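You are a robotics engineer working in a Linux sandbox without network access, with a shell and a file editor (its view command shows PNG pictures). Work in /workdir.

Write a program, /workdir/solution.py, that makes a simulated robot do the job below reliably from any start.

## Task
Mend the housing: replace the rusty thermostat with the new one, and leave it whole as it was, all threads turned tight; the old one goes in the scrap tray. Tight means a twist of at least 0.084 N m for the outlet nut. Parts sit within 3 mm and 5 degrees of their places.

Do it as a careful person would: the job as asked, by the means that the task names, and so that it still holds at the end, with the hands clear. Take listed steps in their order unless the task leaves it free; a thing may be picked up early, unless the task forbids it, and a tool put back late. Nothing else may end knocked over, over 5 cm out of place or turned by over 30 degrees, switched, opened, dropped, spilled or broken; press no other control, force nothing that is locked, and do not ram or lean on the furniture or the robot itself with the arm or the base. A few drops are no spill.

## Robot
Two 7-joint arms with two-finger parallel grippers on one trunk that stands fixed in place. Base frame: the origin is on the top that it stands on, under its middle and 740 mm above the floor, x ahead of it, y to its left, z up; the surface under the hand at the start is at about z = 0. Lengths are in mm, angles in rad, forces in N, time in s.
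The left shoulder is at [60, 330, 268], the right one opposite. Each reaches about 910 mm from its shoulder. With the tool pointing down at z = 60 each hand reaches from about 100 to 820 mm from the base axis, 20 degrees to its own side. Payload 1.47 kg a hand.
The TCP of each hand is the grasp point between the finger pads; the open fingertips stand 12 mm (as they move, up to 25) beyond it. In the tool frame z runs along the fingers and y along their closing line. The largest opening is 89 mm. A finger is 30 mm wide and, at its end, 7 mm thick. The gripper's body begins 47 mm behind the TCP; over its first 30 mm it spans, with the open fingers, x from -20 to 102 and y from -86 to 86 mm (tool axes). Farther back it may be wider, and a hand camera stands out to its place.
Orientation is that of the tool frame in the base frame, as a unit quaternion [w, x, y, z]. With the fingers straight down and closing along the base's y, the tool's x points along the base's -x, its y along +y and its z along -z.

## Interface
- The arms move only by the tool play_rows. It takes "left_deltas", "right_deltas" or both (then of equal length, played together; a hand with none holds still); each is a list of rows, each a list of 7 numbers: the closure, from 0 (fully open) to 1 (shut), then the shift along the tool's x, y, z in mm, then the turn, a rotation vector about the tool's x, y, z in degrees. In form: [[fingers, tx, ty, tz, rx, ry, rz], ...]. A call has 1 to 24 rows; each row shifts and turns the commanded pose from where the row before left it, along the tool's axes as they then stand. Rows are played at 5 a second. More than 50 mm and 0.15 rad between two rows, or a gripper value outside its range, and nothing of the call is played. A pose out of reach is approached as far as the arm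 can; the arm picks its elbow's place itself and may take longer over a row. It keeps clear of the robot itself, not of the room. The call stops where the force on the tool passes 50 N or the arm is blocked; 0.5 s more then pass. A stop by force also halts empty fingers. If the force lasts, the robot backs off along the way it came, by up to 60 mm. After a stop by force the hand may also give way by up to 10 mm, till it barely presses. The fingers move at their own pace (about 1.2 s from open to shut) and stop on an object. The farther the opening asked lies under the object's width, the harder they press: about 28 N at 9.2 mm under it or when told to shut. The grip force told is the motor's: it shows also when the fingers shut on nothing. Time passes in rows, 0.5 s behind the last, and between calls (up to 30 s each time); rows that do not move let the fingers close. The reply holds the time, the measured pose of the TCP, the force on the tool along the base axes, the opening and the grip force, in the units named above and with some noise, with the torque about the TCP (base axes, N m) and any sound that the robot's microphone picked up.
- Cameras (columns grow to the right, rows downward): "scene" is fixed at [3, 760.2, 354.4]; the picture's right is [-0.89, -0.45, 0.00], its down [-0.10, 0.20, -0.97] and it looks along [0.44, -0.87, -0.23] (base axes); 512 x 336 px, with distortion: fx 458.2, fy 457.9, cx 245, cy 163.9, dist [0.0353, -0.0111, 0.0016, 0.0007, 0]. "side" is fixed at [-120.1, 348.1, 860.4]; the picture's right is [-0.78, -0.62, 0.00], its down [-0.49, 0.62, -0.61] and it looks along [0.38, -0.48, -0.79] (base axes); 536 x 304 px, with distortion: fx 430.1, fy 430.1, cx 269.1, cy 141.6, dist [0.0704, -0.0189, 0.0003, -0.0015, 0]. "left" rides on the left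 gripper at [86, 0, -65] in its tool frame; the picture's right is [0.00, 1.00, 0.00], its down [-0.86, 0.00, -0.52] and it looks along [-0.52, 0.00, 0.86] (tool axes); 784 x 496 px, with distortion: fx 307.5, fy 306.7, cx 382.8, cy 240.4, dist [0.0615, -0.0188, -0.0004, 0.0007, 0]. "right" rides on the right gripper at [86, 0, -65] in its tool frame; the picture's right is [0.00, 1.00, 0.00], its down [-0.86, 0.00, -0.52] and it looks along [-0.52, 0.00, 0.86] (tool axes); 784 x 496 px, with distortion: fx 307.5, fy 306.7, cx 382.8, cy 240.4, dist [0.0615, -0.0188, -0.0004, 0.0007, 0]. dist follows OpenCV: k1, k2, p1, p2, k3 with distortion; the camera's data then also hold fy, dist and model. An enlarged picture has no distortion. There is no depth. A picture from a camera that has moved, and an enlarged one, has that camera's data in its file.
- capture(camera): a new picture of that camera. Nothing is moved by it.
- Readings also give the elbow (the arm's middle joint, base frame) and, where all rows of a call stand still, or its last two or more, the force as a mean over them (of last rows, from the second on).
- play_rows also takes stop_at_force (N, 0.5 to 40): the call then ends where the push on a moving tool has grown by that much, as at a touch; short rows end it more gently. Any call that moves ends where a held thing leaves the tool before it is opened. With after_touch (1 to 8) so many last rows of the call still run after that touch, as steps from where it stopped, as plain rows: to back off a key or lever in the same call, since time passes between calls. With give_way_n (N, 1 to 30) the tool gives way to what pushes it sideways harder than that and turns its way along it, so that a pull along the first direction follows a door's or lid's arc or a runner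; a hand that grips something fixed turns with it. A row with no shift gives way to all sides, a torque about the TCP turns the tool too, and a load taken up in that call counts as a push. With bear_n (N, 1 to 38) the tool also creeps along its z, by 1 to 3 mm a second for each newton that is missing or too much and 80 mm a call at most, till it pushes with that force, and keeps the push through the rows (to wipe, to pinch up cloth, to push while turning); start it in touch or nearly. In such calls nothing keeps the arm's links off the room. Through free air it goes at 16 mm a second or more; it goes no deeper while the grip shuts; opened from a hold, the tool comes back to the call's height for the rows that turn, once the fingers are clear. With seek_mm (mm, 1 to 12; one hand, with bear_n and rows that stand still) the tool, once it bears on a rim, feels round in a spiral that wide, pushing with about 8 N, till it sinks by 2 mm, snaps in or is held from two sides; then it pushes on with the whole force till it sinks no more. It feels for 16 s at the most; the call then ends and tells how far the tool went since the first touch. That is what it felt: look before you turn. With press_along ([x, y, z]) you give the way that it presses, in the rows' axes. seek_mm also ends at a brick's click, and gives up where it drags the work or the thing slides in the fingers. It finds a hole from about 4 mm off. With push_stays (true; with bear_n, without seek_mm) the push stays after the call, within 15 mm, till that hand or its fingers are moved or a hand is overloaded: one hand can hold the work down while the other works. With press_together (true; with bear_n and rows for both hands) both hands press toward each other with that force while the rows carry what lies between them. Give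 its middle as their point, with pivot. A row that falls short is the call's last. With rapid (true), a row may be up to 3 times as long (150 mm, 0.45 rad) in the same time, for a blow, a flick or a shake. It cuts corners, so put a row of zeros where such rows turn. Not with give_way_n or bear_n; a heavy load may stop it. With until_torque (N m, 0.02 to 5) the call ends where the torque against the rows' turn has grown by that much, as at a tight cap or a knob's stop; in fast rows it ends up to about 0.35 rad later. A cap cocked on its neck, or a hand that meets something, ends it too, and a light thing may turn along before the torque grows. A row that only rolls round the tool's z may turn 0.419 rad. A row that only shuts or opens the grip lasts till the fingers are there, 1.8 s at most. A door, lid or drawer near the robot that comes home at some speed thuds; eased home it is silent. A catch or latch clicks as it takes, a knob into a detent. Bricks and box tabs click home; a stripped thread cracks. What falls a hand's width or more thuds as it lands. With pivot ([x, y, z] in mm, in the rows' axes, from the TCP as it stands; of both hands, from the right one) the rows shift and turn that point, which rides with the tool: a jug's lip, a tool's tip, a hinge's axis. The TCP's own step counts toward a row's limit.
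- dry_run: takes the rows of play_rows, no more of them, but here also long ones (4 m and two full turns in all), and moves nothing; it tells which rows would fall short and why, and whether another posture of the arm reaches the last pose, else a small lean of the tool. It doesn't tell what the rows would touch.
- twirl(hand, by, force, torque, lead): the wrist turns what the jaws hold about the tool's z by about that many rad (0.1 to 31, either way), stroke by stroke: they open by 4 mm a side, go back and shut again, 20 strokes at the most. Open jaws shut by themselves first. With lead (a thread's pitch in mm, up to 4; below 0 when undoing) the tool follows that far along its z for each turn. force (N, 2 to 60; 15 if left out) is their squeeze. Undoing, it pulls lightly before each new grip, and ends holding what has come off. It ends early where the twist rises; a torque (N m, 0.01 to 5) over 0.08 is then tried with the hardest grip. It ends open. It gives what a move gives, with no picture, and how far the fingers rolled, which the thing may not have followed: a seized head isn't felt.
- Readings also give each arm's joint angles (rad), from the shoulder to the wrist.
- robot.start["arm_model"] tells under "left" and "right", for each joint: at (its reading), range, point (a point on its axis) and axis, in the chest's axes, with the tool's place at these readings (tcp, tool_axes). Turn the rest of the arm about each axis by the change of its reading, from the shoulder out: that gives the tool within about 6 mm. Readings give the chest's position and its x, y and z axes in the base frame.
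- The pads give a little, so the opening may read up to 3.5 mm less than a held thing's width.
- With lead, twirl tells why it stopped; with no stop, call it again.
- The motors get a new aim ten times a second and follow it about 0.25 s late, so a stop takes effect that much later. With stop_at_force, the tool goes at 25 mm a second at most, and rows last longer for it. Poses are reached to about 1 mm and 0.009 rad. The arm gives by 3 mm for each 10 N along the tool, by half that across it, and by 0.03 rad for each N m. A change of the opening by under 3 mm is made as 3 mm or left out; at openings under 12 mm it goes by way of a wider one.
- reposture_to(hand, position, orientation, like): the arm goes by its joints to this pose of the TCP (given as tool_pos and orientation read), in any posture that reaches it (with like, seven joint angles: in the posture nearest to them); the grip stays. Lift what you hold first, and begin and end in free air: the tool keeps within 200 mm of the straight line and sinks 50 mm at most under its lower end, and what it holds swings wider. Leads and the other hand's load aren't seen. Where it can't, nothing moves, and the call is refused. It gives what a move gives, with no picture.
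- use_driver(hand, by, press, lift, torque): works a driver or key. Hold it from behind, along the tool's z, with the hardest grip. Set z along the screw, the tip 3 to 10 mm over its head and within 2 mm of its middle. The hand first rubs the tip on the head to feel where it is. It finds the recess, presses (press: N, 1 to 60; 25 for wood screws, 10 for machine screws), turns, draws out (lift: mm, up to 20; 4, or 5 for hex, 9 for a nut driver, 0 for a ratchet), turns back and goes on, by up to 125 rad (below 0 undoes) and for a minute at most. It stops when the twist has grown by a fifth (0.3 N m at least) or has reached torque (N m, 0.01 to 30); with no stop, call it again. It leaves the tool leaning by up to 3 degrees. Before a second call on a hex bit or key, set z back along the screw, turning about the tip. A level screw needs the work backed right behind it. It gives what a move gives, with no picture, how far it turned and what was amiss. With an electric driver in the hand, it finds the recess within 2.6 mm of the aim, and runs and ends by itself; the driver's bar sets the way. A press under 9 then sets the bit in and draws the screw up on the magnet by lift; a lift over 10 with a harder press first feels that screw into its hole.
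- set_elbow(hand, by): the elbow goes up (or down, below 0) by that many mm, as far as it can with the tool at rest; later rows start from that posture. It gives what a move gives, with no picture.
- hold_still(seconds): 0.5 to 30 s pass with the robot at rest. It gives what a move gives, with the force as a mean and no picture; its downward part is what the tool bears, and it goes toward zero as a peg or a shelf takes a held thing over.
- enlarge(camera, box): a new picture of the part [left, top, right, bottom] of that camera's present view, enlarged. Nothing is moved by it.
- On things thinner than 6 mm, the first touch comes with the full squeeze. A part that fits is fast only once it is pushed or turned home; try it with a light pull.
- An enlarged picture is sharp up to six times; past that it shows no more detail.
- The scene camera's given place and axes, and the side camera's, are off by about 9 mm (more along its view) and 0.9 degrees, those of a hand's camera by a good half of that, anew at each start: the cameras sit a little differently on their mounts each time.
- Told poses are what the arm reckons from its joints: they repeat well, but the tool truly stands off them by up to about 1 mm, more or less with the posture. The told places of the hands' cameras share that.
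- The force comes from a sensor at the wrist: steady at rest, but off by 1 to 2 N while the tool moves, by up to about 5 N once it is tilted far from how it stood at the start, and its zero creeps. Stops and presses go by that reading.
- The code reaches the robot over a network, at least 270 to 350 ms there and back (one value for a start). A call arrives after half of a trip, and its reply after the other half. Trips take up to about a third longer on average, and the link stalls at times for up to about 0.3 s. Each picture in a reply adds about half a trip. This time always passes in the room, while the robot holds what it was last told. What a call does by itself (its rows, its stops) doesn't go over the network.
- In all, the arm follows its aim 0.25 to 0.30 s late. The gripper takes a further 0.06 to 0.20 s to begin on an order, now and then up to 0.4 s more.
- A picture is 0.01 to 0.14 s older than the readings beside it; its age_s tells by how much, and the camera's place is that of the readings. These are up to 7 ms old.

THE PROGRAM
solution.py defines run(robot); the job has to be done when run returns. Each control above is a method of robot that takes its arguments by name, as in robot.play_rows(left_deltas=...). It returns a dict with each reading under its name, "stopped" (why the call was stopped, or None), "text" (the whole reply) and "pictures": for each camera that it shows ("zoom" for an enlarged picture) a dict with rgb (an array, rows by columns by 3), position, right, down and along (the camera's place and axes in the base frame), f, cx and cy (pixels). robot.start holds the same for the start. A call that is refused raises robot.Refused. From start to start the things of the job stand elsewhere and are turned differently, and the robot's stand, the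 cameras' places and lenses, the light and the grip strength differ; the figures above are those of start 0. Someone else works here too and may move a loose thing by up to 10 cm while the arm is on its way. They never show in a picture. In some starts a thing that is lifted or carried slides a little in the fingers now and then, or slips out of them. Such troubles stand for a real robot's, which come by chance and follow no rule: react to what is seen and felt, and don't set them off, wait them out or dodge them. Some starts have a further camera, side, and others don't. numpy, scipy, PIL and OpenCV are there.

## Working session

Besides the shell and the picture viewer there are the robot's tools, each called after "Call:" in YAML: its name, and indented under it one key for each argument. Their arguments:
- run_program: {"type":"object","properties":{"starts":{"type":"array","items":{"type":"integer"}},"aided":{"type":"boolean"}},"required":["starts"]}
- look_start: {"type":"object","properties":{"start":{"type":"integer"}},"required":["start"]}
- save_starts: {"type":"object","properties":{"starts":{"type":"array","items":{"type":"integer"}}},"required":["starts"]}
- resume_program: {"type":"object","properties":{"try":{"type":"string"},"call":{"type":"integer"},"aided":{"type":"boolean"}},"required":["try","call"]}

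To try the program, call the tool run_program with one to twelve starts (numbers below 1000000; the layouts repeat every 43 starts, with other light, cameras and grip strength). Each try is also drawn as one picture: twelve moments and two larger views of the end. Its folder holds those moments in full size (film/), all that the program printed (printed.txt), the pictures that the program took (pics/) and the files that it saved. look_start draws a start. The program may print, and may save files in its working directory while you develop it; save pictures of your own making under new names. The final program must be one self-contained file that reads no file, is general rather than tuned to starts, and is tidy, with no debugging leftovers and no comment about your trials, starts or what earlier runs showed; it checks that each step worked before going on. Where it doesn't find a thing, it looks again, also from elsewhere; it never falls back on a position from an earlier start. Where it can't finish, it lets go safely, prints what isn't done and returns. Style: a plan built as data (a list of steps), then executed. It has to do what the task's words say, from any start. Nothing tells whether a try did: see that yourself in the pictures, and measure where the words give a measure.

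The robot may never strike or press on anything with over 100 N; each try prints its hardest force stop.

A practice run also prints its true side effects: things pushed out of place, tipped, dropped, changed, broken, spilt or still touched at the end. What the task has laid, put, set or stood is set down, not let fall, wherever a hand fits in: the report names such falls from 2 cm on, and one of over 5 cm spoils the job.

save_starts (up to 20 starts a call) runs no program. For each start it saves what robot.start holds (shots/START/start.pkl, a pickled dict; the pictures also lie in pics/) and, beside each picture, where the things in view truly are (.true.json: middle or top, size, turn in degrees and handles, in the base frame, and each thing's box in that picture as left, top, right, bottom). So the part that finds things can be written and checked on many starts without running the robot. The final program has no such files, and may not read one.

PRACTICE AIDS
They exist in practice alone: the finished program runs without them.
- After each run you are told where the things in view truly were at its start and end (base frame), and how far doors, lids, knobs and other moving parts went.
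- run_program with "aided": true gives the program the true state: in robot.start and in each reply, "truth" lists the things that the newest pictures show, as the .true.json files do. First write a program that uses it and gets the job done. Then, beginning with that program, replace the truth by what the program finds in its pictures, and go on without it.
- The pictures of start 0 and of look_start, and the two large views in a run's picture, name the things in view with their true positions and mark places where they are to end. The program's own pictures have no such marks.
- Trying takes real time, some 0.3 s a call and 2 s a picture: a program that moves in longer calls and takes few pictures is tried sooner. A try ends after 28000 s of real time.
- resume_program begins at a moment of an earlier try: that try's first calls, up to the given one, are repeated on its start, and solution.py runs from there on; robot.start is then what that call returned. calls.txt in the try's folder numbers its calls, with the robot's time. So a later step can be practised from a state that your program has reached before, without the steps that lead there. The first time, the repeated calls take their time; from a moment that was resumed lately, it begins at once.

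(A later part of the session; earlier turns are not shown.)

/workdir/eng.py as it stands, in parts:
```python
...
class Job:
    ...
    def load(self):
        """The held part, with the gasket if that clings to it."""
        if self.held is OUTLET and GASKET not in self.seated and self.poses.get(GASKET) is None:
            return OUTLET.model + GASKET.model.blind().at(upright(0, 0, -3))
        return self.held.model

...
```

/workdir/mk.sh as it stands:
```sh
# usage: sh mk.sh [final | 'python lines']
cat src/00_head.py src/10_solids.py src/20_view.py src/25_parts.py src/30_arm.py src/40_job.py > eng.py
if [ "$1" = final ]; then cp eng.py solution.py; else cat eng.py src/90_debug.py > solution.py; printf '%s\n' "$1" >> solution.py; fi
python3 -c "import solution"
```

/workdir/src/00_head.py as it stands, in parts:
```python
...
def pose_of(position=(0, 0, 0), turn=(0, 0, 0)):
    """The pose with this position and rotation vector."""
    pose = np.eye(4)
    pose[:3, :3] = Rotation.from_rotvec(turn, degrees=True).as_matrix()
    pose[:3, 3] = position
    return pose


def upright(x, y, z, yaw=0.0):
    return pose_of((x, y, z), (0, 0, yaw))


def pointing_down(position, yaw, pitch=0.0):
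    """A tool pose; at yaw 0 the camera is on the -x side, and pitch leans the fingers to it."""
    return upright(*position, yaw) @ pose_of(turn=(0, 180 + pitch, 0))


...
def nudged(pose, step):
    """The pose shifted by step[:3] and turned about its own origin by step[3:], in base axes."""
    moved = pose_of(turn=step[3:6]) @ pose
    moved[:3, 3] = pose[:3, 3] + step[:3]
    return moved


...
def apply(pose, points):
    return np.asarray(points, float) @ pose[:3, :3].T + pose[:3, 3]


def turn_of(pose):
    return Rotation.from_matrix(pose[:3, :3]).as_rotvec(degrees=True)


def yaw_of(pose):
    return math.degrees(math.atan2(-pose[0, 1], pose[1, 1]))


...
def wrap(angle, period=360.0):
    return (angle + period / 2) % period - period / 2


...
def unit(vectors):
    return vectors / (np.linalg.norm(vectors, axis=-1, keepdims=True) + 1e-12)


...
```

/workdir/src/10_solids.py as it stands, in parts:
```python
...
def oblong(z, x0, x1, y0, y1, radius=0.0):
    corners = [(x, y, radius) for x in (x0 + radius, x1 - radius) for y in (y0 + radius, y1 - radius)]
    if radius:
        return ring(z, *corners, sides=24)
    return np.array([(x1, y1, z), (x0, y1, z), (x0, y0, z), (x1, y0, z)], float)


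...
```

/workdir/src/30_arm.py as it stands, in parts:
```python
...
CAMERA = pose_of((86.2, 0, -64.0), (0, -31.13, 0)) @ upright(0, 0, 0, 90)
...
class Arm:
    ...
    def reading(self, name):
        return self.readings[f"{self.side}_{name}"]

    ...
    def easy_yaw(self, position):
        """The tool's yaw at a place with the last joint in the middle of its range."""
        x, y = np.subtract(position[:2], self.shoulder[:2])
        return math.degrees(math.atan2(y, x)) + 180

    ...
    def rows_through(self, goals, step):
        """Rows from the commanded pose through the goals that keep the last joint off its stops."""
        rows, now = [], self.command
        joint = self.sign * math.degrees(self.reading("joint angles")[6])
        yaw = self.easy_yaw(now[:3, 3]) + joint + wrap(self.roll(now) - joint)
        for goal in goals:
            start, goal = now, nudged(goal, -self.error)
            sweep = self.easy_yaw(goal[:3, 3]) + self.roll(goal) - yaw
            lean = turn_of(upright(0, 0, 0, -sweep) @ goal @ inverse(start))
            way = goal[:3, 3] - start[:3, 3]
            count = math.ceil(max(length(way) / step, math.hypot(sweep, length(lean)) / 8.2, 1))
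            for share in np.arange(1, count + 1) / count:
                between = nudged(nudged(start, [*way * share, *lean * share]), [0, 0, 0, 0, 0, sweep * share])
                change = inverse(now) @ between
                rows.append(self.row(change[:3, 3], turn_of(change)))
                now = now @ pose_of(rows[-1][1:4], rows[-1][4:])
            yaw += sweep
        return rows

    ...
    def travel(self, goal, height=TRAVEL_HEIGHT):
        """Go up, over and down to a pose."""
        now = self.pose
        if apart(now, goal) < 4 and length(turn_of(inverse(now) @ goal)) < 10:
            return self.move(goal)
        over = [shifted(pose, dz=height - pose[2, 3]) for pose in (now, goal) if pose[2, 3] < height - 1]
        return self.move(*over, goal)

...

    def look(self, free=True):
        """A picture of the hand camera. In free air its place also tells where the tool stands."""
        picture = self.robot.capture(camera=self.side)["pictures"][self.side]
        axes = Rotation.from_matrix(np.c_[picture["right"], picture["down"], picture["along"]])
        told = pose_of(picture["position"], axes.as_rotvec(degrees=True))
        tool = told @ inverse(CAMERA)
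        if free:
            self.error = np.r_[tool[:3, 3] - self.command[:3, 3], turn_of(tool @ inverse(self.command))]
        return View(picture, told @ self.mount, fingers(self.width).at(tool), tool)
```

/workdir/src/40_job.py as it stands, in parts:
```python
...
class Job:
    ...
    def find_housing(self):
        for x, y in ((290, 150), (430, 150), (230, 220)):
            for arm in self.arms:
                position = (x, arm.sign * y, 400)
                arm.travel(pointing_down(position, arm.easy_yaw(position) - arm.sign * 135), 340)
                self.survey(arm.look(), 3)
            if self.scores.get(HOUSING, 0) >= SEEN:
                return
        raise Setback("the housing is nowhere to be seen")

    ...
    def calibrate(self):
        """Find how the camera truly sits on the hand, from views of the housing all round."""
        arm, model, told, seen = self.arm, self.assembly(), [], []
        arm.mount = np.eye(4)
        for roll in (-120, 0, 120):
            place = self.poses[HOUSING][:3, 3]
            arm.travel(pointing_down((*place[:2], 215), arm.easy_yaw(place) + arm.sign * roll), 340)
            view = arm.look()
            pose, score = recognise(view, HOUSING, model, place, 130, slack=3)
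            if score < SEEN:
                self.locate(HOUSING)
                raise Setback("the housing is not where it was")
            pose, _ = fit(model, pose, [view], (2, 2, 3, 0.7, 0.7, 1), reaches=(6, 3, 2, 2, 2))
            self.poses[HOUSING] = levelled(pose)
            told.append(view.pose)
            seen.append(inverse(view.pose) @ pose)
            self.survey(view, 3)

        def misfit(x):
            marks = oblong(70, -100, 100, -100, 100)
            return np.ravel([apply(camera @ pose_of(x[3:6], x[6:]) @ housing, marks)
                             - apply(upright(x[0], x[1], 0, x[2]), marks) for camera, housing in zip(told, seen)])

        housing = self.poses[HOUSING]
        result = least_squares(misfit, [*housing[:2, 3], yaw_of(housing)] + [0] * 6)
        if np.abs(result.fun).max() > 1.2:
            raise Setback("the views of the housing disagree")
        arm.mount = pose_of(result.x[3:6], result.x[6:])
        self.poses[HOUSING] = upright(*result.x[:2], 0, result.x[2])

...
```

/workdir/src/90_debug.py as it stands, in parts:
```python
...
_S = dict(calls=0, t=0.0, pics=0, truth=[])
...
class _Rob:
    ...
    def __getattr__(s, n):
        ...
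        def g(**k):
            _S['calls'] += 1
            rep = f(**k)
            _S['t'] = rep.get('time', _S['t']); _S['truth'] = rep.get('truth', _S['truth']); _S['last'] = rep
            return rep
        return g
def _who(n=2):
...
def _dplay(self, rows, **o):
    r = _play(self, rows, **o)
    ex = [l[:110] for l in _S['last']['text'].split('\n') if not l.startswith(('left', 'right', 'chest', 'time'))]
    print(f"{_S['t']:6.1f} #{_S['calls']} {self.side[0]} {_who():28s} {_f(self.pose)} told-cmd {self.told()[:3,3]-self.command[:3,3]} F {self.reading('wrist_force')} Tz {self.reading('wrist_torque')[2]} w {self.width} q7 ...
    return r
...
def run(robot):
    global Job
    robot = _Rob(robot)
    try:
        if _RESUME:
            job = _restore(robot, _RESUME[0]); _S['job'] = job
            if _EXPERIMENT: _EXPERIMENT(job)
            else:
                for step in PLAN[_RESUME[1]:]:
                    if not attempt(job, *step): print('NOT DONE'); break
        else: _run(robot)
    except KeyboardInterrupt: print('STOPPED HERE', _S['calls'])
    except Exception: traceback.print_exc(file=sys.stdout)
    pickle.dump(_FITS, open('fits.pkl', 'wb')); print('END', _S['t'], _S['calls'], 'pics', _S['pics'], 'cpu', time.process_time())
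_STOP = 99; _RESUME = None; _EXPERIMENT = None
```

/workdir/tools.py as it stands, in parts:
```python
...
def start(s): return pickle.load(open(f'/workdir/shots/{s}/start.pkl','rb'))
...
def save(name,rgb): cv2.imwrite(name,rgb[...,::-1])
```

```bash
cd /workdir && python3 -c "
import pickle, numpy as np
np.set_printoptions(suppress=True, precision=3, linewidth=200)
s=pickle.load(open('shots/0/start.pkl','rb'))
print(s.keys())
for side in ('left','right'):
    m=s['arm_model'][side]
    for k,v in m.items(): print(side,k,v)
print(s['chest position'], s['chest axes'])
for i in range(33):
    s=pickle.load(open(f'shots/{i}/start.pkl','rb'))
    print(i, np.degrees(s['left_joint angles']).round(), np.round(s['left_elbow']), np.round(s['left_tool_pos']), '|', np.degrees(s['right_joint angles']).round(), np.round(s['right_elbow']), np.round(s['right_tool_pos']))
"
```

```text
dict_keys(['stopped', 'text', 'time', 'left_tool_pos', 'left_orientation', 'left_wrist_force', 'left_wrist_torque', 'left_gripper_width', 'left_grip_force', 'left_joint angles', 'left_elbow', 'right_tool_pos', 'right_orientation', 'right_wrist_force', 'right_wrist_torque', 'right_gripper_width', 'right_grip_force', 'right_joint angles', 'right_elbow', 'chest position', 'chest axes', 'pictures', 'arm_model'])
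left at [0.67806, -0.31398, -0.26005, 2.10015, -0.08168, 1.34617, -2.69357]
left range [[-3.05433, 3.05433], [-2.02458, 2.05949], [-3.05433, 3.05433], [-0.05236, 3.15905], [-3.05433, 3.05433], [-1.65806, 3.10669], [-3.05433, 3.05433]]
left point [[60.0, 330.0, 0.0], [60.0, 330.0, 0.0], [-10.5, 386.8, 278.7], [35.6, 367.0, 294.4], [354.7, 220.5, 293.4], [354.7, 220.5, 293.4], [423.2, 187.5, 196.4]]
left axis [[0.0, 0.0, -1.0], [0.6273, 0.7787, 0.0], [0.2405, -0.1938, -0.9511], [0.4158, 0.906, -0.0794], [-0.8785, 0.4227, 0.2228], [0.4336, 0.9011, 0.0001], [0.0001, -0.0001, 1.0]]
left slides [False, False, False, False, False, False, False]
left tcp [423.2, 187.6, 46.6]
left tool_axes [[-1.0, 0.0004, 0.0001], [0.0004, 1.0, 0.0001], [-0.0001, 0.0001, -1.0]]
right at [1.02852, -0.43476, -0.36757, 2.07363, -0.15254, 1.47829, -2.43421]
right range [[-3.05433, 3.05433], [-2.02458, 2.05949], [-3.05433, 3.05433], [-0.05236, 3.15905], [-3.05433, 3.05433], [-1.65806, 3.10669], [-3.05433, 3.05433]]
right point [[60.0, -330.0, 0.0], [60.0, -330.0, 0.0], [-3.7, -435.7, 265.8], [35.4, -407.4, 286.4], [307.8, -190.2, 330.9], [307.8, -190.2, 330.9], [365.6, -140.9, 233.9]]
right axis [[0.0, 0.0, 1.0], [-0.8566, 0.516, 0.0], [-0.2173, -0.3607, 0.907], [-0.6311, 0.7608, 0.1514], [0.7572, 0.6466, -0.0928], [-0.6494, 0.7604, 0.0001], [-0.0004, -0.0002, -1.0]]
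right slides [False, False, False, False, False, False, False]
right tcp [365.5, -141.0, 84.1]
right tool_axes [[-1.0, 0.0006, 0.0004], [0.0006, 1.0, -0.0002], [-0.0004, -0.0002, -1.0]]
[-0.1, -0.1, 268.1] [[1.0, -0.0004, 0.0], [0.0004, 1.0, 0.0], [0.0, 0.0, 1.0]]
0 [  39.  -18.  -15.  120.   -5.   77. -154.] [ 36. 367. 562.] [423. 188. 315.] | [  59.  -25.  -21.  119.   -9.   85. -140.] [  35. -407.  554.] [ 366. -141.  352.]
1 [   9.  -26.    5.  123.    2.   82. -167.] [-19. 338. 555.] [395. 240. 338.] | [  84.  -28.  -50.  120.  -21.   80. -138.] [  88. -440.  543.] [ 427. -179.  306.]
2 [  25.  -25.   -8.  126.   -3.   80. -161.] [ -9. 370. 555.] [397. 237. 321.] | [  59.  -28.  -21.  122.  -10.   84. -140.] [  28. -420.  550.] [ 360. -155.  345.]
3 [  25.  -25.   -7.  125.   -3.   80. -161.] [ -5. 367. 556.] [400. 232. 324.] | [  82.  -30.  -49.  121.  -22.   81. -138.] [  83. -450.  540.] [ 422. -190.  307.]
4 [  39.  -15.  -14.  126.   -4.   69. -154.] [ 46. 358. 564.] [428. 176. 266.] | [  81.  -28.  -50.  125.  -22.   75. -139.] [  84. -441.  543.] [ 424. -185.  274.]
5 [  53.  -31.  -19.  127.  -10.   83. -142.] [  8. 427. 545.] [351. 174. 332.] | [  83.  -23.  -52.  124.  -19.   72. -140.] [  90. -418.  551.] [ 432. -166.  264.]
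6 [  35.  -30.  -17.  130.   -8.   79. -158.] [-14. 401. 547.] [387. 254. 310.] | [  85.  -26.  -52.  122.  -21.   76. -138.] [  93. -434.  545.] [ 430. -172.  288.]
7 [  71.   60. -115.  104.   54.  103.  135.] [186. 116. 433.] [512. 354. 310.] | [  25.   -4.    5.  113.    0.   71. -149.] [  88. -311.  564.] [453. -94. 280.]
8 [  80.  -50.  -44.  126.  -32.   94. -134.] [ 61. 534. 485.] [378. 266. 328.] | [  46.  -15.   -8.  113.   -2.   82. -141.] [  47. -354.  564.] [381. -90. 348.]
9 [  53.  -37.  -19.  125.  -11.   90. -142.] [ -8. 448. 533.] [334. 205. 361.] | [  83.  -23.  -50.  120.  -18.   76. -140.] [  89. -418.  551.] [ 432. -164.  296.]
10 [  37.  -25.   -5.  122.   -2.   82. -147.] [  3. 378. 556.] [362. 150. 340.] | [ 34.  35. -47.  81.  26.  75. 165.] [ 246. -252.  487.] [ 665. -330.  216.]
11 [  37.  -24.  -16.  124.   -6.   80. -156.] [ 11. 385. 556.] [406. 223. 323.] | [  59.  -20.  -20.  113.   -7.   86. -139.] [  48. -386.  560.] [ 374. -116.  365.]
12 [  21.  -32.    4.  127.    2.   85. -156.] [-44. 367. 544.] [342. 192. 345.] | [ -40.   41.   59.   81.  -35.   78. -160.] [ 251. -432.  472.] [ 665. -329.  216.]
13 [  77.  -36.  -45.  123.  -25.   84. -139.] [ 65. 476. 528.] [406. 222. 316.] | [  45.  -15.   -7.  113.   -2.   83. -142.] [  45. -354.  564.] [381. -92. 350.]
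14 [  76.  -20.  -53.  119.  -16.   74. -151.] [ 84. 407. 555.] [467. 219. 284.] | [  61.  -26.  -23.  122.  -10.   82. -139.] [  37. -413.  553.] [ 365. -142.  334.]
15 [  42.  -25.   -8.  123.   -4.   82. -145.] [  9. 385. 556.] [362. 148. 336.] | [  83.  -19.  -50.  117.  -15.   76. -142.] [  93. -396.  556.] [ 439. -147.  297.]
16 [  25.  -22.   -6.  124.   -2.   78. -160.] [  5. 361. 559.] [408. 218. 316.] | [  62.  -24.  -23.  122.  -10.   81. -138.] [  43. -407.  555.] [ 369. -132.  327.]
17 [  28.  -15.   -5.  120.   -1.   75. -156.] [ 38. 347. 564.] [429. 175. 303.] | [  62.  -27.  -24.  125.  -11.   80. -138.] [  36. -421.  551.] [ 363. -147.  320.]
18 [  54.  -37.  -20.  126.  -12.   89. -142.] [ -5. 451. 532.] [334. 204. 354.] | [  60.  -20.  -21.  115.   -7.   84. -139.] [  48. -388.  560.] [ 374. -116.  353.]
19 [  26.  -23.   -7.  119.   -3.   84. -160.] [  2. 366. 558.] [403. 227. 353.] | [  53.  -17.  -15.  114.   -4.   82. -140.] [  48. -368.  563.] [ 379. -100.  346.]
20 [  39.  -17.  -15.  123.   -5.   74. -154.] [ 38. 366. 563.] [424. 185. 297.] | [  62.  -31.  -25.  126.  -13.   84. -138.] [  27. -439.  543.] [ 354. -168.  333.]
21 [  23.  -23.   -6.  133.   -2.   69. -161.] [  2. 361. 558.] [403. 227. 263.] | [  61.  -27.  -24.  125.  -11.   81. -138.] [  35. -420.  551.] [ 363. -148.  323.]
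22 [  30.  -29.   -1.  127.   -1.   83. -151.] [-24. 380. 549.] [350. 177. 335.] | [ -34.   35.   47.   81.  -26.   75. -165.] [ 246. -408.  487.] [ 665. -330.  216.]
23 [   9.  -20.    0.  131.    0.   69. -171.] [  9. 338. 561.] [427. 273. 262.] | [ 104.  -39.  -84.  106.  -39.   81. -151.] [ 154. -491.  500.] [ 550. -330.  262.]
24 [  18.  -16.   -7.  128.   -2.   67. -168.] [ 34. 345. 564.] [447. 257. 258.] | [  57.  -21.  -19.  124.   -7.   76. -140.] [  43. -387.  560.] [ 374. -117.  305.]
25 [  76.  -21.  -54.  120.  -18.   74. -151.] [ 83. 415. 552.] [467. 229. 282.] | [  83.  -24.  -50.  122.  -19.   74. -140.] [  89. -421.  550.] [ 432. -168.  281.]
26 [  27.  -25.    3.  126.    1.   79. -151.] [-10. 362. 556.] [362. 152. 321.] | [  83.  -22.  -52.  125.  -18.   70. -140.] [  91. -415.  552.] [ 433. -164.  260.]
27 [  17.  -22.    0.  130.    0.   72. -163.] [  1. 348. 559.] [407. 220. 281.] | [  83.  -24.  -52.  125.  -20.   71. -140.] [  89. -425.  549.] [ 430. -171.  260.]
28 [  36.  -26.  -16.  124.   -7.   81. -157.] [  3. 389. 554.] [400. 234. 327.] | [  82.  -27.  -49.  122.  -21.   76. -139.] [  85. -435.  545.] [ 427. -179.  290.]
29 [  61.  -32.  -24.  122.  -12.   87. -138.] [ 25. 439. 543.] [352. 171. 352.] | [  48.  -19.  -11.  118.   -4.   81. -142.] [  38. -370.  562.] [ 376. -110.  335.]
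30 [  81.  -50.  -44.  125.  -32.   95. -133.] [ 66. 533. 486.] [380. 263. 334.] | [  37.  -12.    1.  118.    0.   74. -141.] [  53. -334.  566.] [386. -68. 296.]
31 [  21.  -28.    6.  127.    3.   81. -154.] [-27. 358. 551.] [354. 167. 328.] | [  78.  -45.  -53.  118.  -35.   93. -147.] [  63. -521.  496.] [ 434. -330.  328.]
32 [  30.  -29.   -1.  127.   -1.   82. -151.] [-23. 379. 550.] [351. 174. 331.] | [ 107.  -40.  -79.   95.  -40.   94. -151.] [ 163. -488.  498.] [ 549. -330.  332.]
```

```bash
cd /workdir && ls runs/012_start10 runs/012_start10/film shots/10 shots/10/pics; python3 -c "
import pickle, numpy as np
for i in range(33):
    s=pickle.load(open(f'shots/{i}/start.pkl','rb'))
    print(i, {k:(np.round(v['position']).tolist()) for k,v in s['pictures'].items() if k in ('scene','side')})
"
```

```text
runs/012_start10:
calls.txt
film
film.png
fits.pkl
pics
printed.txt
solution.py
state0.pkl
state1.pkl
state2.pkl
state3.pkl
v11.pkl
v13.pkl
v3.pkl
v6.pkl
v9.pkl

runs/012_start10/film:
00_0s.png
01_12s.png
02_12s.png
03_17s.png
04_17s.png
05_25s.png
06_25s.png
07_33s.png
08_33s.png
09_41s.png
10_41s.png
11_42s.png

shots/10:
pics
start.pkl

shots/10/pics:
000_left.json
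000_left.png
000_left.true.json
000_right.json
000_right.png
000_right.true.json
000_scene.json
000_scene.png
000_scene.true.json
000_side.json
000_side.png
000_side.true.json
0 {'scene': [3.0, 760.0, 354.0], 'side': [-120.0, 348.0, 860.0]}
1 {'scene': [-135.0, -374.0, 521.0], 'side': [-613.0, -770.0, 965.0]}
2 {'scene': [-158.0, 209.0, 359.0], 'side': [714.0, -207.0, 960.0]}
3 {'scene': [-199.0, -175.0, 314.0], 'side': [-277.0, -503.0, 809.0]}
4 {'scene': [-178.0, -323.0, 372.0], 'side': [157.0, -238.0, 890.0]}
5 {'scene': [212.0, 696.0, 420.0], 'side': [-6.0, -137.0, 938.0]}
6 {'scene': [277.0, 716.0, 449.0], 'side': [-164.0, 404.0, 747.0]}
7 {'scene': [-210.0, -276.0, 434.0], 'side': [956.0, -335.0, 872.0]}
8 {'scene': [96.0, 748.0, 417.0], 'side': [-145.0, 374.0, 817.0]}
9 {'scene': [65.0, 703.0, 359.0], 'side': [-90.0, -451.0, 825.0]}
10 {'scene': [-212.0, -241.0, 325.0], 'side': [128.0, -222.0, 866.0]}
11 {'scene': [235.0, 689.0, 516.0], 'side': [-8.0, -138.0, 971.0]}
12 {'scene': [-179.0, -310.0, 401.0], 'side': [-309.0, -857.0, 1224.0]}
13 {'scene': [233.0, 714.0, 510.0], 'side': [-47.0, 4.0, 980.0]}
14 {'scene': [302.0, 743.0, 500.0], 'side': [-6.0, -18.0, 992.0]}
15 {'scene': [124.0, -635.0, 323.0], 'side': [-320.0, -297.0, 766.0]}
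16 {'scene': [575.0, 10.0, 1083.0], 'side': [884.0, -519.0, 903.0]}
17 {'scene': [-213.0, -293.0, 328.0], 'side': [-145.0, -438.0, 1042.0]}
18 {'scene': [290.0, 726.0, 346.0], 'side': [-215.0, 339.0, 742.0]}
19 {'scene': [-238.0, -240.0, 395.0], 'side': [1015.0, -353.0, 830.0]}
20 {'scene': [140.0, -685.0, 358.0], 'side': [142.0, -65.0, 828.0]}
21 {'scene': [-125.0, -225.0, 326.0], 'side': [-200.0, 297.0, 900.0]}
22 {'scene': [-242.0, -363.0, 482.0], 'side': [1003.0, -414.0, 919.0]}
23 {'scene': [-172.0, -390.0, 506.0], 'side': [964.0, -385.0, 837.0]}
24 {'scene': [-128.0, -289.0, 434.0], 'side': [947.0, -327.0, 784.0]}
25 {'scene': [12.0, 754.0, 344.0], 'side': [-86.0, 336.0, 867.0]}
26 {'scene': [-131.0, -303.0, 482.0], 'side': [930.0, -434.0, 760.0]}
27 {'scene': [-180.0, -369.0, 442.0], 'side': [856.0, -377.0, 870.0]}
28 {'scene': [272.0, 725.0, 508.0], 'side': [-273.0, -466.0, 730.0]}
29 {'scene': [480.0, 722.0, 329.0], 'side': [-100.0, 394.0, 818.0]}
30 {'scene': [61.0, 751.0, 335.0], 'side': [-124.0, 412.0, 783.0]}
31 {'scene': [-237.0, -258.0, 395.0], 'side': [-237.0, -386.0, 1004.0]}
32 {'scene': [-316.0, -237.0, 363.0], 'side': [1048.0, -327.0, 936.0]}
```

View /workdir/runs/012_start10/film.png

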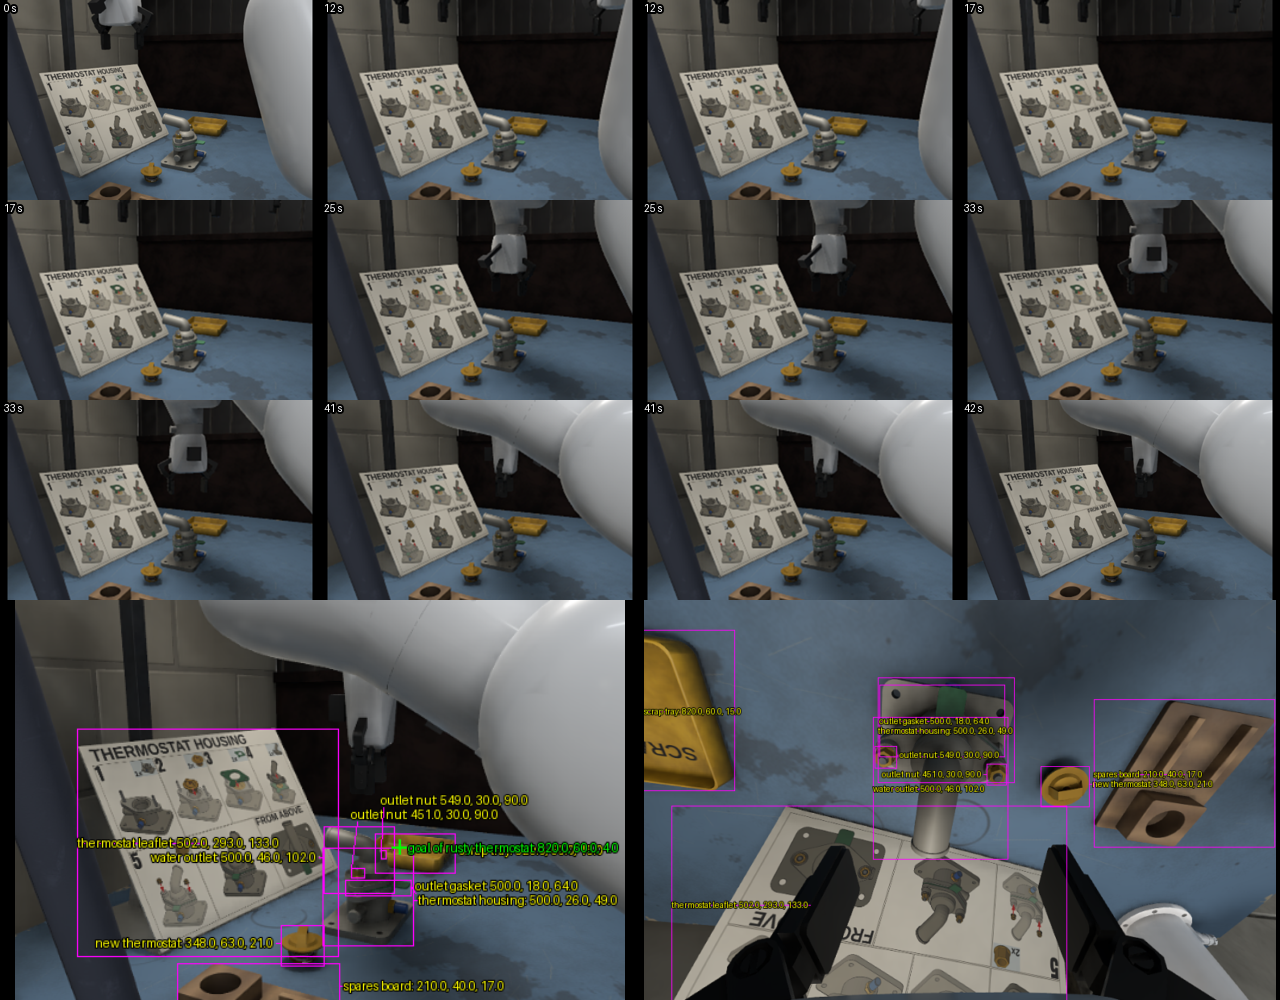

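```bash
cd /workdir && cat runs/012_start10/calls.txt | cut -c1-200 | head -20; cat shots/10/pics/000_side.true.json | head -c 2500
```

```text
1 2.4 s play_rows
2 3.5 s play_rows
3 3.8 s capture
4 11.7 s play_rows
5 17.2 s play_rows
6 17.5 s capture
7 21.8 s play_rows
8 24.8 s play_rows
9 25.1 s capture
10 33.3 s play_rows
11 33.7 s capture
12 41.5 s play_rows
13 41.8 s capture
{"time_s": 0.0, "things": [{"name": "new thermostat", "centre": [348.0, 63.0, 21.0], "size": [54.0, 54.0, 42.0], "yaw": -158.0, "tilt": 0, "foot_top_z": [0.0, 42.0], "box": [197, 235, 223, 261]}, {"name": "outlet gasket", "centre": [500.0, 18.0, 64.0], "size": [122.0, 96.0, 3.0], "yaw": 0.0, "tilt": 0, "foot_top_z": [62.0, 65.0], "box": [244, 195, 286, 214]}, {"name": "water outlet", "centre": [500.0, 46.0, 102.0], "size": [122.0, 103.0, 73.0], "yaw": 0.0, "tilt": 0, "foot_top_z": [65.0, 138.0], "box": [229, 158, 277, 213]}, {"name": "outlet nut", "centre": [451.0, 30.0, 90.0], "size": [13.0, 15.0, 10.0], "yaw": 0.0, "tilt": 0, "foot_top_z": [85.0, 95.0], "box": [244, 199, 252, 207]}, {"name": "outlet nut", "centre": [549.0, 30.0, 90.0], "size": [13.0, 15.0, 10.0], "yaw": 0.0, "tilt": 0, "foot_top_z": [85.0, 95.0], "box": [268, 165, 275, 174]}, {"name": "scrap tray", "top": [820.0, 60.0, 4.0], "size": [136.0, 136.0], "yaw": 0.0}, {"name": "thermostat leaflet", "centre": [502.0, 293.0, 133.0], "size": [420.0, 193.0, 265.0], "yaw": -10.0, "tilt": 0, "foot_top_z": [0.0, 265.0], "box": [35, 20, 256, 241]}, {"name": "thermostat housing", "centre": [500.0, 26.0, 49.0], "size": [140.0, 108.0, 98.0], "yaw": 0.0, "tilt": 0, "foot_top_z": [0.0, 99.0], "box": [229, 166, 292, 238]}, {"name": "spares board", "centre": [210.0, 40.0, 17.0], "size": [120.0, 170.0, 34.0], "yaw": 0.0, "tilt": 0, "foot_top_z": [0.0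, 34.0], "box": [133, 269, 222, 306]}]}
```

```bash
cd /workdir && python3 -c "
from PIL import Image
import glob
fs=['shots/20/pics/000_scene.png','shots/20/pics/000_side.png','shots/10/pics/000_side.png','shots/15/pics/000_scene.png','shots/12/pics/000_side.png','shots/1/pics/000_side.png']
W=Image.new('RGB',(1500,760))
for i,f in enumerate(fs):
    im=Image.open(f); im.thumbnail((500,380)); W.paste(im,((i%3)*500,(i//3)*380))
W.save('/tmp/o.png')"
```

```text
(no output)
```

View /tmp/o.png

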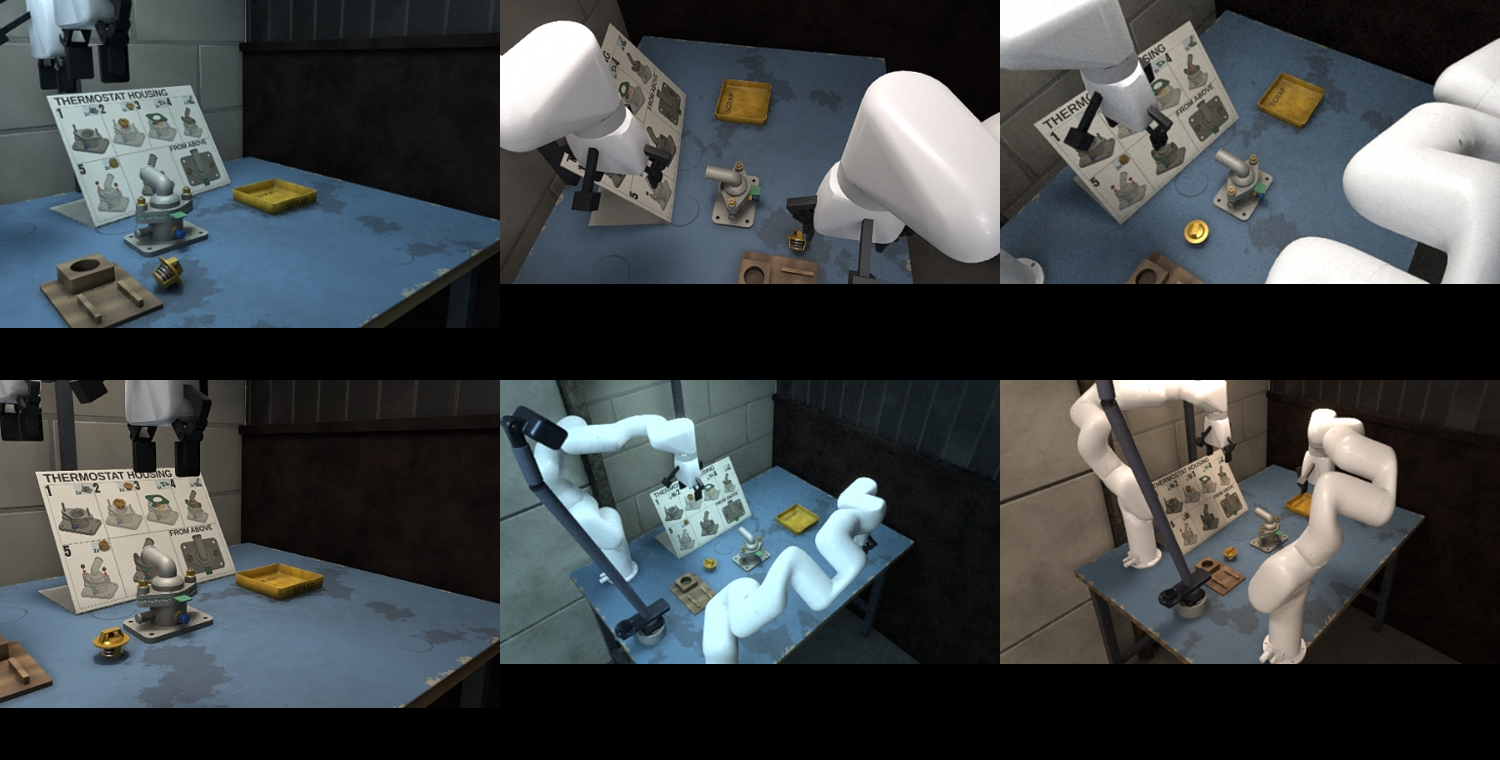

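```bash
cd /workdir && python3 - <<'EOF'
import re
p='src/30_arm.py'; s=open(p).read()
old=s[s.index("        rows, now = [], self.command\n"):s.index("            lean = turn_of(")]
new='''        rows, now = [], self.command
        joint = self.sign * math.degrees(self.reading("joint angles")[6])
        for goal in goals:
            start, goal = now, nudged(goal, -self.error)
            sweep = wrap(yaw_of(goal) - yaw_of(start))
            joint += sweep - wrap(self.easy_yaw(goal[:3, 3]) - self.easy_yaw(start[:3, 3]))
            sweep, joint = sweep + wrap(joint) - joint, wrap(joint)
'''
s=s.replace(old,new).replace("            yaw += sweep\n","")
s=s.replace('''    def look(self, free=True):''','''    def raise_elbow(self):
        """Bring the elbow back over the line from shoulder to wrist if it has swung aside."""
        x, y = unit((apply(self.command, (0, 0, -150)) - self.shoulder)[:2])
        if abs(np.subtract(self.reading("elbow"), self.shoulder) @ (-y, x, 0)) > 45:
            self.readings.update(self.robot.set_elbow(hand=self.side, by=150))

    def look(self, free=True):''')
open(p,'w').write(s)

p='src/40_job.py'; s=open(p).read()
s=s.replace('''        for x, y in ((290, 150), (430, 150), (230, 220)):
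            for arm in self.arms:
                position = (x, arm.sign * y, 400)
                arm.travel(pointing_down(position, arm.easy_yaw(position) - arm.sign * 135), 340)
''','''        for x, pitch in ((370, 20), (460, 0), (400, 40)):
            for arm in self.arms:
                arm.travel(pointing_down((x, arm.sign * 150, 380), arm.sign * 15, pitch), 340)
''')
s=s.replace('''arm.easy_yaw(place) + arm.sign * roll), 340)
''','''arm.easy_yaw(place) + arm.sign * roll), 340)
            arm.raise_elbow()
''')
s=s.replace('''            marks = oblong(70, -100, 100, -100, 100)
            return np.ravel([apply(camera @ pose_of(x[3:6], x[6:]) @ housing, marks)
                             - apply(upright(x[0], x[1], 0, x[2]), marks) for camera, housing in zip(told, seen)])
''','''            marks, twist = oblong(70, -100, 100, -100, 100), CAMERA[2, :3] @ x[6:]
            return np.append([apply(camera @ pose_of(x[3:6], x[6:]) @ housing, marks)
                              - apply(upright(x[0], x[1], 0, x[2]), marks) for camera, housing in zip(told, seen)], twist)
''')
open(p,'w').write(s)

p='src/90_debug.py'; s=open(p).read()
s=s.replace('''            rep = f(**k)
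''','''            rep = f(**k)
            if n not in ('play_rows', 'capture'): print(f"{rep.get('time', 0):6.1f} #{_S['calls']} {n} {k} ->", {q: rep.get(f"{k.get('hand')}_{q}") for q in ('tool_pos', 'elbow', 'wrist_torque', 'gripper_width')}, *[l[:300] for l in rep['text'].split('\\n') if not l.startswith(('left_', 'right_', 'chest', 'time'))])
''')
s=s.replace('''    robot = _Rob(robot)
''','''    robot = _Rob(robot); out = sys.stdout; sys.stdout = open('log.txt', 'w', buffering=1)
''')
s=s.replace('''time.process_time())
_STOP''','''time.process_time())
    sys.stdout = out; L = open('log.txt').read().split('\\n')
    print('\\n'.join([l[:120] for l in L if l.startswith(('setback', 'NOT DONE', 'END', 'STOPPED')) or 'Error' in l][-5:]))
_STOP''')
s=s.replace("ex = [l[:110] for l in _S['last']['text'].split('\\n') if not l.startswith(('left', 'right', 'chest', 'time'))]","ex = [l[:130] for l in _S['last']['text'].split('\\n') if not l.startswith(('left_', 'right_', 'chest', 'time', 'hardest'))]")
open(p,'w').write(s)
EOF
sh mk.sh '_STOP=8' && cat > lg.sh <<'EOF'
# usage: sh lg.sh run start [from-step [to-step]]
awk -v a="${3:-0}" -v b="${4:-99}" '/^=== STEP/{s=$3} s>=a && s<=b' runs/$1_start$2/log.txt
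EOF
```

```text
(no output)
```

Call:
run_program:
  starts: [0,7,10]
  aided: true

```text
start 0: the program ran to its end; ended at 290 s after 105 calls; force stops 0; side effects: none; picture: runs/013_start0/film.png
truly, at the start (base frame, mm): new thermostat middle [312.0, 175.0, 21.0], turned -51.0 degrees; outlet gasket middle [218.0, 50.0, 64.0], turned -90.0 degrees; water outlet middle [246.0, 50.0, 102.0], turned -90.0 degrees; outlet nut middle [230.0, 99.0, 90.0], turned -90.0 degrees; outlet nut middle [230.0, 1.0, 90.0], turned -90.0 degrees; scrap tray top [260.0, -270.0, 4.0], turned -90.0 degrees; thermostat leaflet middle [511.0, 109.0, 133.0], turned -94.0 degrees; thermostat housing middle [226.0, 50.0, 49.0], turned -90.0 degrees; spares board middle [240.0, 340.0, 17.0], turned -90.0 degrees; scrap tray middle [260.0, -270.0, 15.0], turned -90.0 degrees
truly, at the end (base frame, mm): new thermostat middle [312.0, 175.0, 21.0], turned -51.0 degrees; outlet gasket middle [88.0, -152.0, 2.0], turned -75.0 degrees; water outlet middle [114.0, -146.0, 40.0], turned -75.0 degrees; outlet nut middle [314.0, -75.0, 5.0], turned 150.0 degrees; outlet nut middle [209.0, -100.0, 5.0], turned 91.0 degrees; rusty thermostat middle [245.0, -256.0, 25.0], turned -72.0 degrees; scrap tray top [260.0, -270.0, 4.0], turned -90.0 degrees; thermostat housing middle [227.0, 49.0, 49.0], turned -90.0 degrees; scrap tray middle [260.0, -270.0, 15.0], turned -90.0 degrees; thermostat leaflet middle [511.0, 109.0, 133.0], turned -94.0 degrees
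STOPPED HERE 105
END 289.8 105 pics 23 cpu 16.648713139

start 7: the program ran to its end; ended at 299 s after 108 calls; force stops 0; side effects: none; picture: runs/013_start7/film.png
truly, at the start (base frame, mm): new thermostat middle [231.0, 227.0, 21.0], turned -70.0 degrees; outlet gasket middle [550.0, 18.0, 64.0], turned 0.0 degrees; water outlet middle [550.0, 46.0, 102.0], turned 0.0 degrees; outlet nut middle [501.0, 30.0, 90.0], turned 0.0 degrees; outlet nut middle [599.0, 30.0, 90.0], turned 0.0 degrees; scrap tray top [870.0, 60.0, 4.0], turned 0.0 degrees; thermostat leaflet middle [660.0, 253.0, 133.0], turned 1.0 degrees; thermostat housing middle [550.0, 26.0, 49.0], turned 0.0 degrees; spares board middle [260.0, 40.0, 17.0], turned 0.0 degrees
truly, at the end (base frame, mm): new thermostat middle [231.0, 227.0, 21.0], turned -70.0 degrees; outlet gasket middle [433.0, -94.0, 2.0], turned 91.0 degrees; water outlet middle [405.0, -95.0, 40.0], turned 91.0 degrees; outlet nut middle [626.0, -100.0, 5.0], turned 149.0 degrees; outlet nut middle [551.0, -120.0, 5.0], turned -121.0 degrees; rusty thermostat middle [836.0, 25.0, 25.0], turned 24.0 degrees; scrap tray top [870.0, 60.0, 4.0], turned 0.0 degrees; thermostat housing middle [550.0, 26.0, 49.0], turned 0.0 degrees; thermostat leaflet middle [660.0, 253.0, 133.0], turned 1.0 degrees; scrap tray middle [870.0, 60.0, 15.0], turned 0.0 degrees
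STOPPED HERE 108
END 298.5 108 pics 25 cpu 16.80423752

start 10: the program ran to its end; ended at 288 s after 107 calls; force stops 0; side effects: none; picture: runs/013_start10/film.png
truly, at the start (base frame, mm): new thermostat middle [348.0, 63.0, 21.0], turned -158.0 degrees; outlet gasket middle [500.0, 18.0, 64.0], turned 0.0 degrees; water outlet middle [500.0, 46.0, 102.0], turned 0.0 degrees; outlet nut middle [451.0, 30.0, 90.0], turned 0.0 degrees; outlet nut middle [549.0, 30.0, 90.0], turned 0.0 degrees; scrap tray top [820.0, 60.0, 4.0], turned 0.0 degrees; thermostat leaflet middle [502.0, 293.0, 133.0], turned -10.0 degrees; thermostat housing middle [500.0, 26.0, 49.0], turned 0.0 degrees; spares board middle [210.0, 40.0, 17.0], turned 0.0 degrees
truly, at the end (base frame, mm): new thermostat middle [348.0, 63.0, 21.0], turned -158.0 degrees; outlet gasket middle [637.0, -99.0, 2.0], turned 90.0 degrees; water outlet middle [610.0, -99.0, 40.0], turned 90.0 degrees; outlet nut middle [417.0, -94.0, 5.0], turned -121.0 degrees; outlet nut middle [491.0, -119.0, 5.0], turned -119.0 degrees; rusty thermostat middle [804.0, 45.0, 25.0], turned 23.0 degrees; scrap tray top [820.0, 60.0, 4.0], turned 0.0 degrees; thermostat housing middle [500.0, 26.0, 49.0], turned 0.0 degrees; scrap tray middle [820.0, 60.0, 15.0], turned 0.0 degrees; thermostat leaflet middle [502.0, 293.0, 133.0], turned -10.0 degrees
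STOPPED HERE 107
END 287.5 107 pics 23 cpu 17.138559923
```

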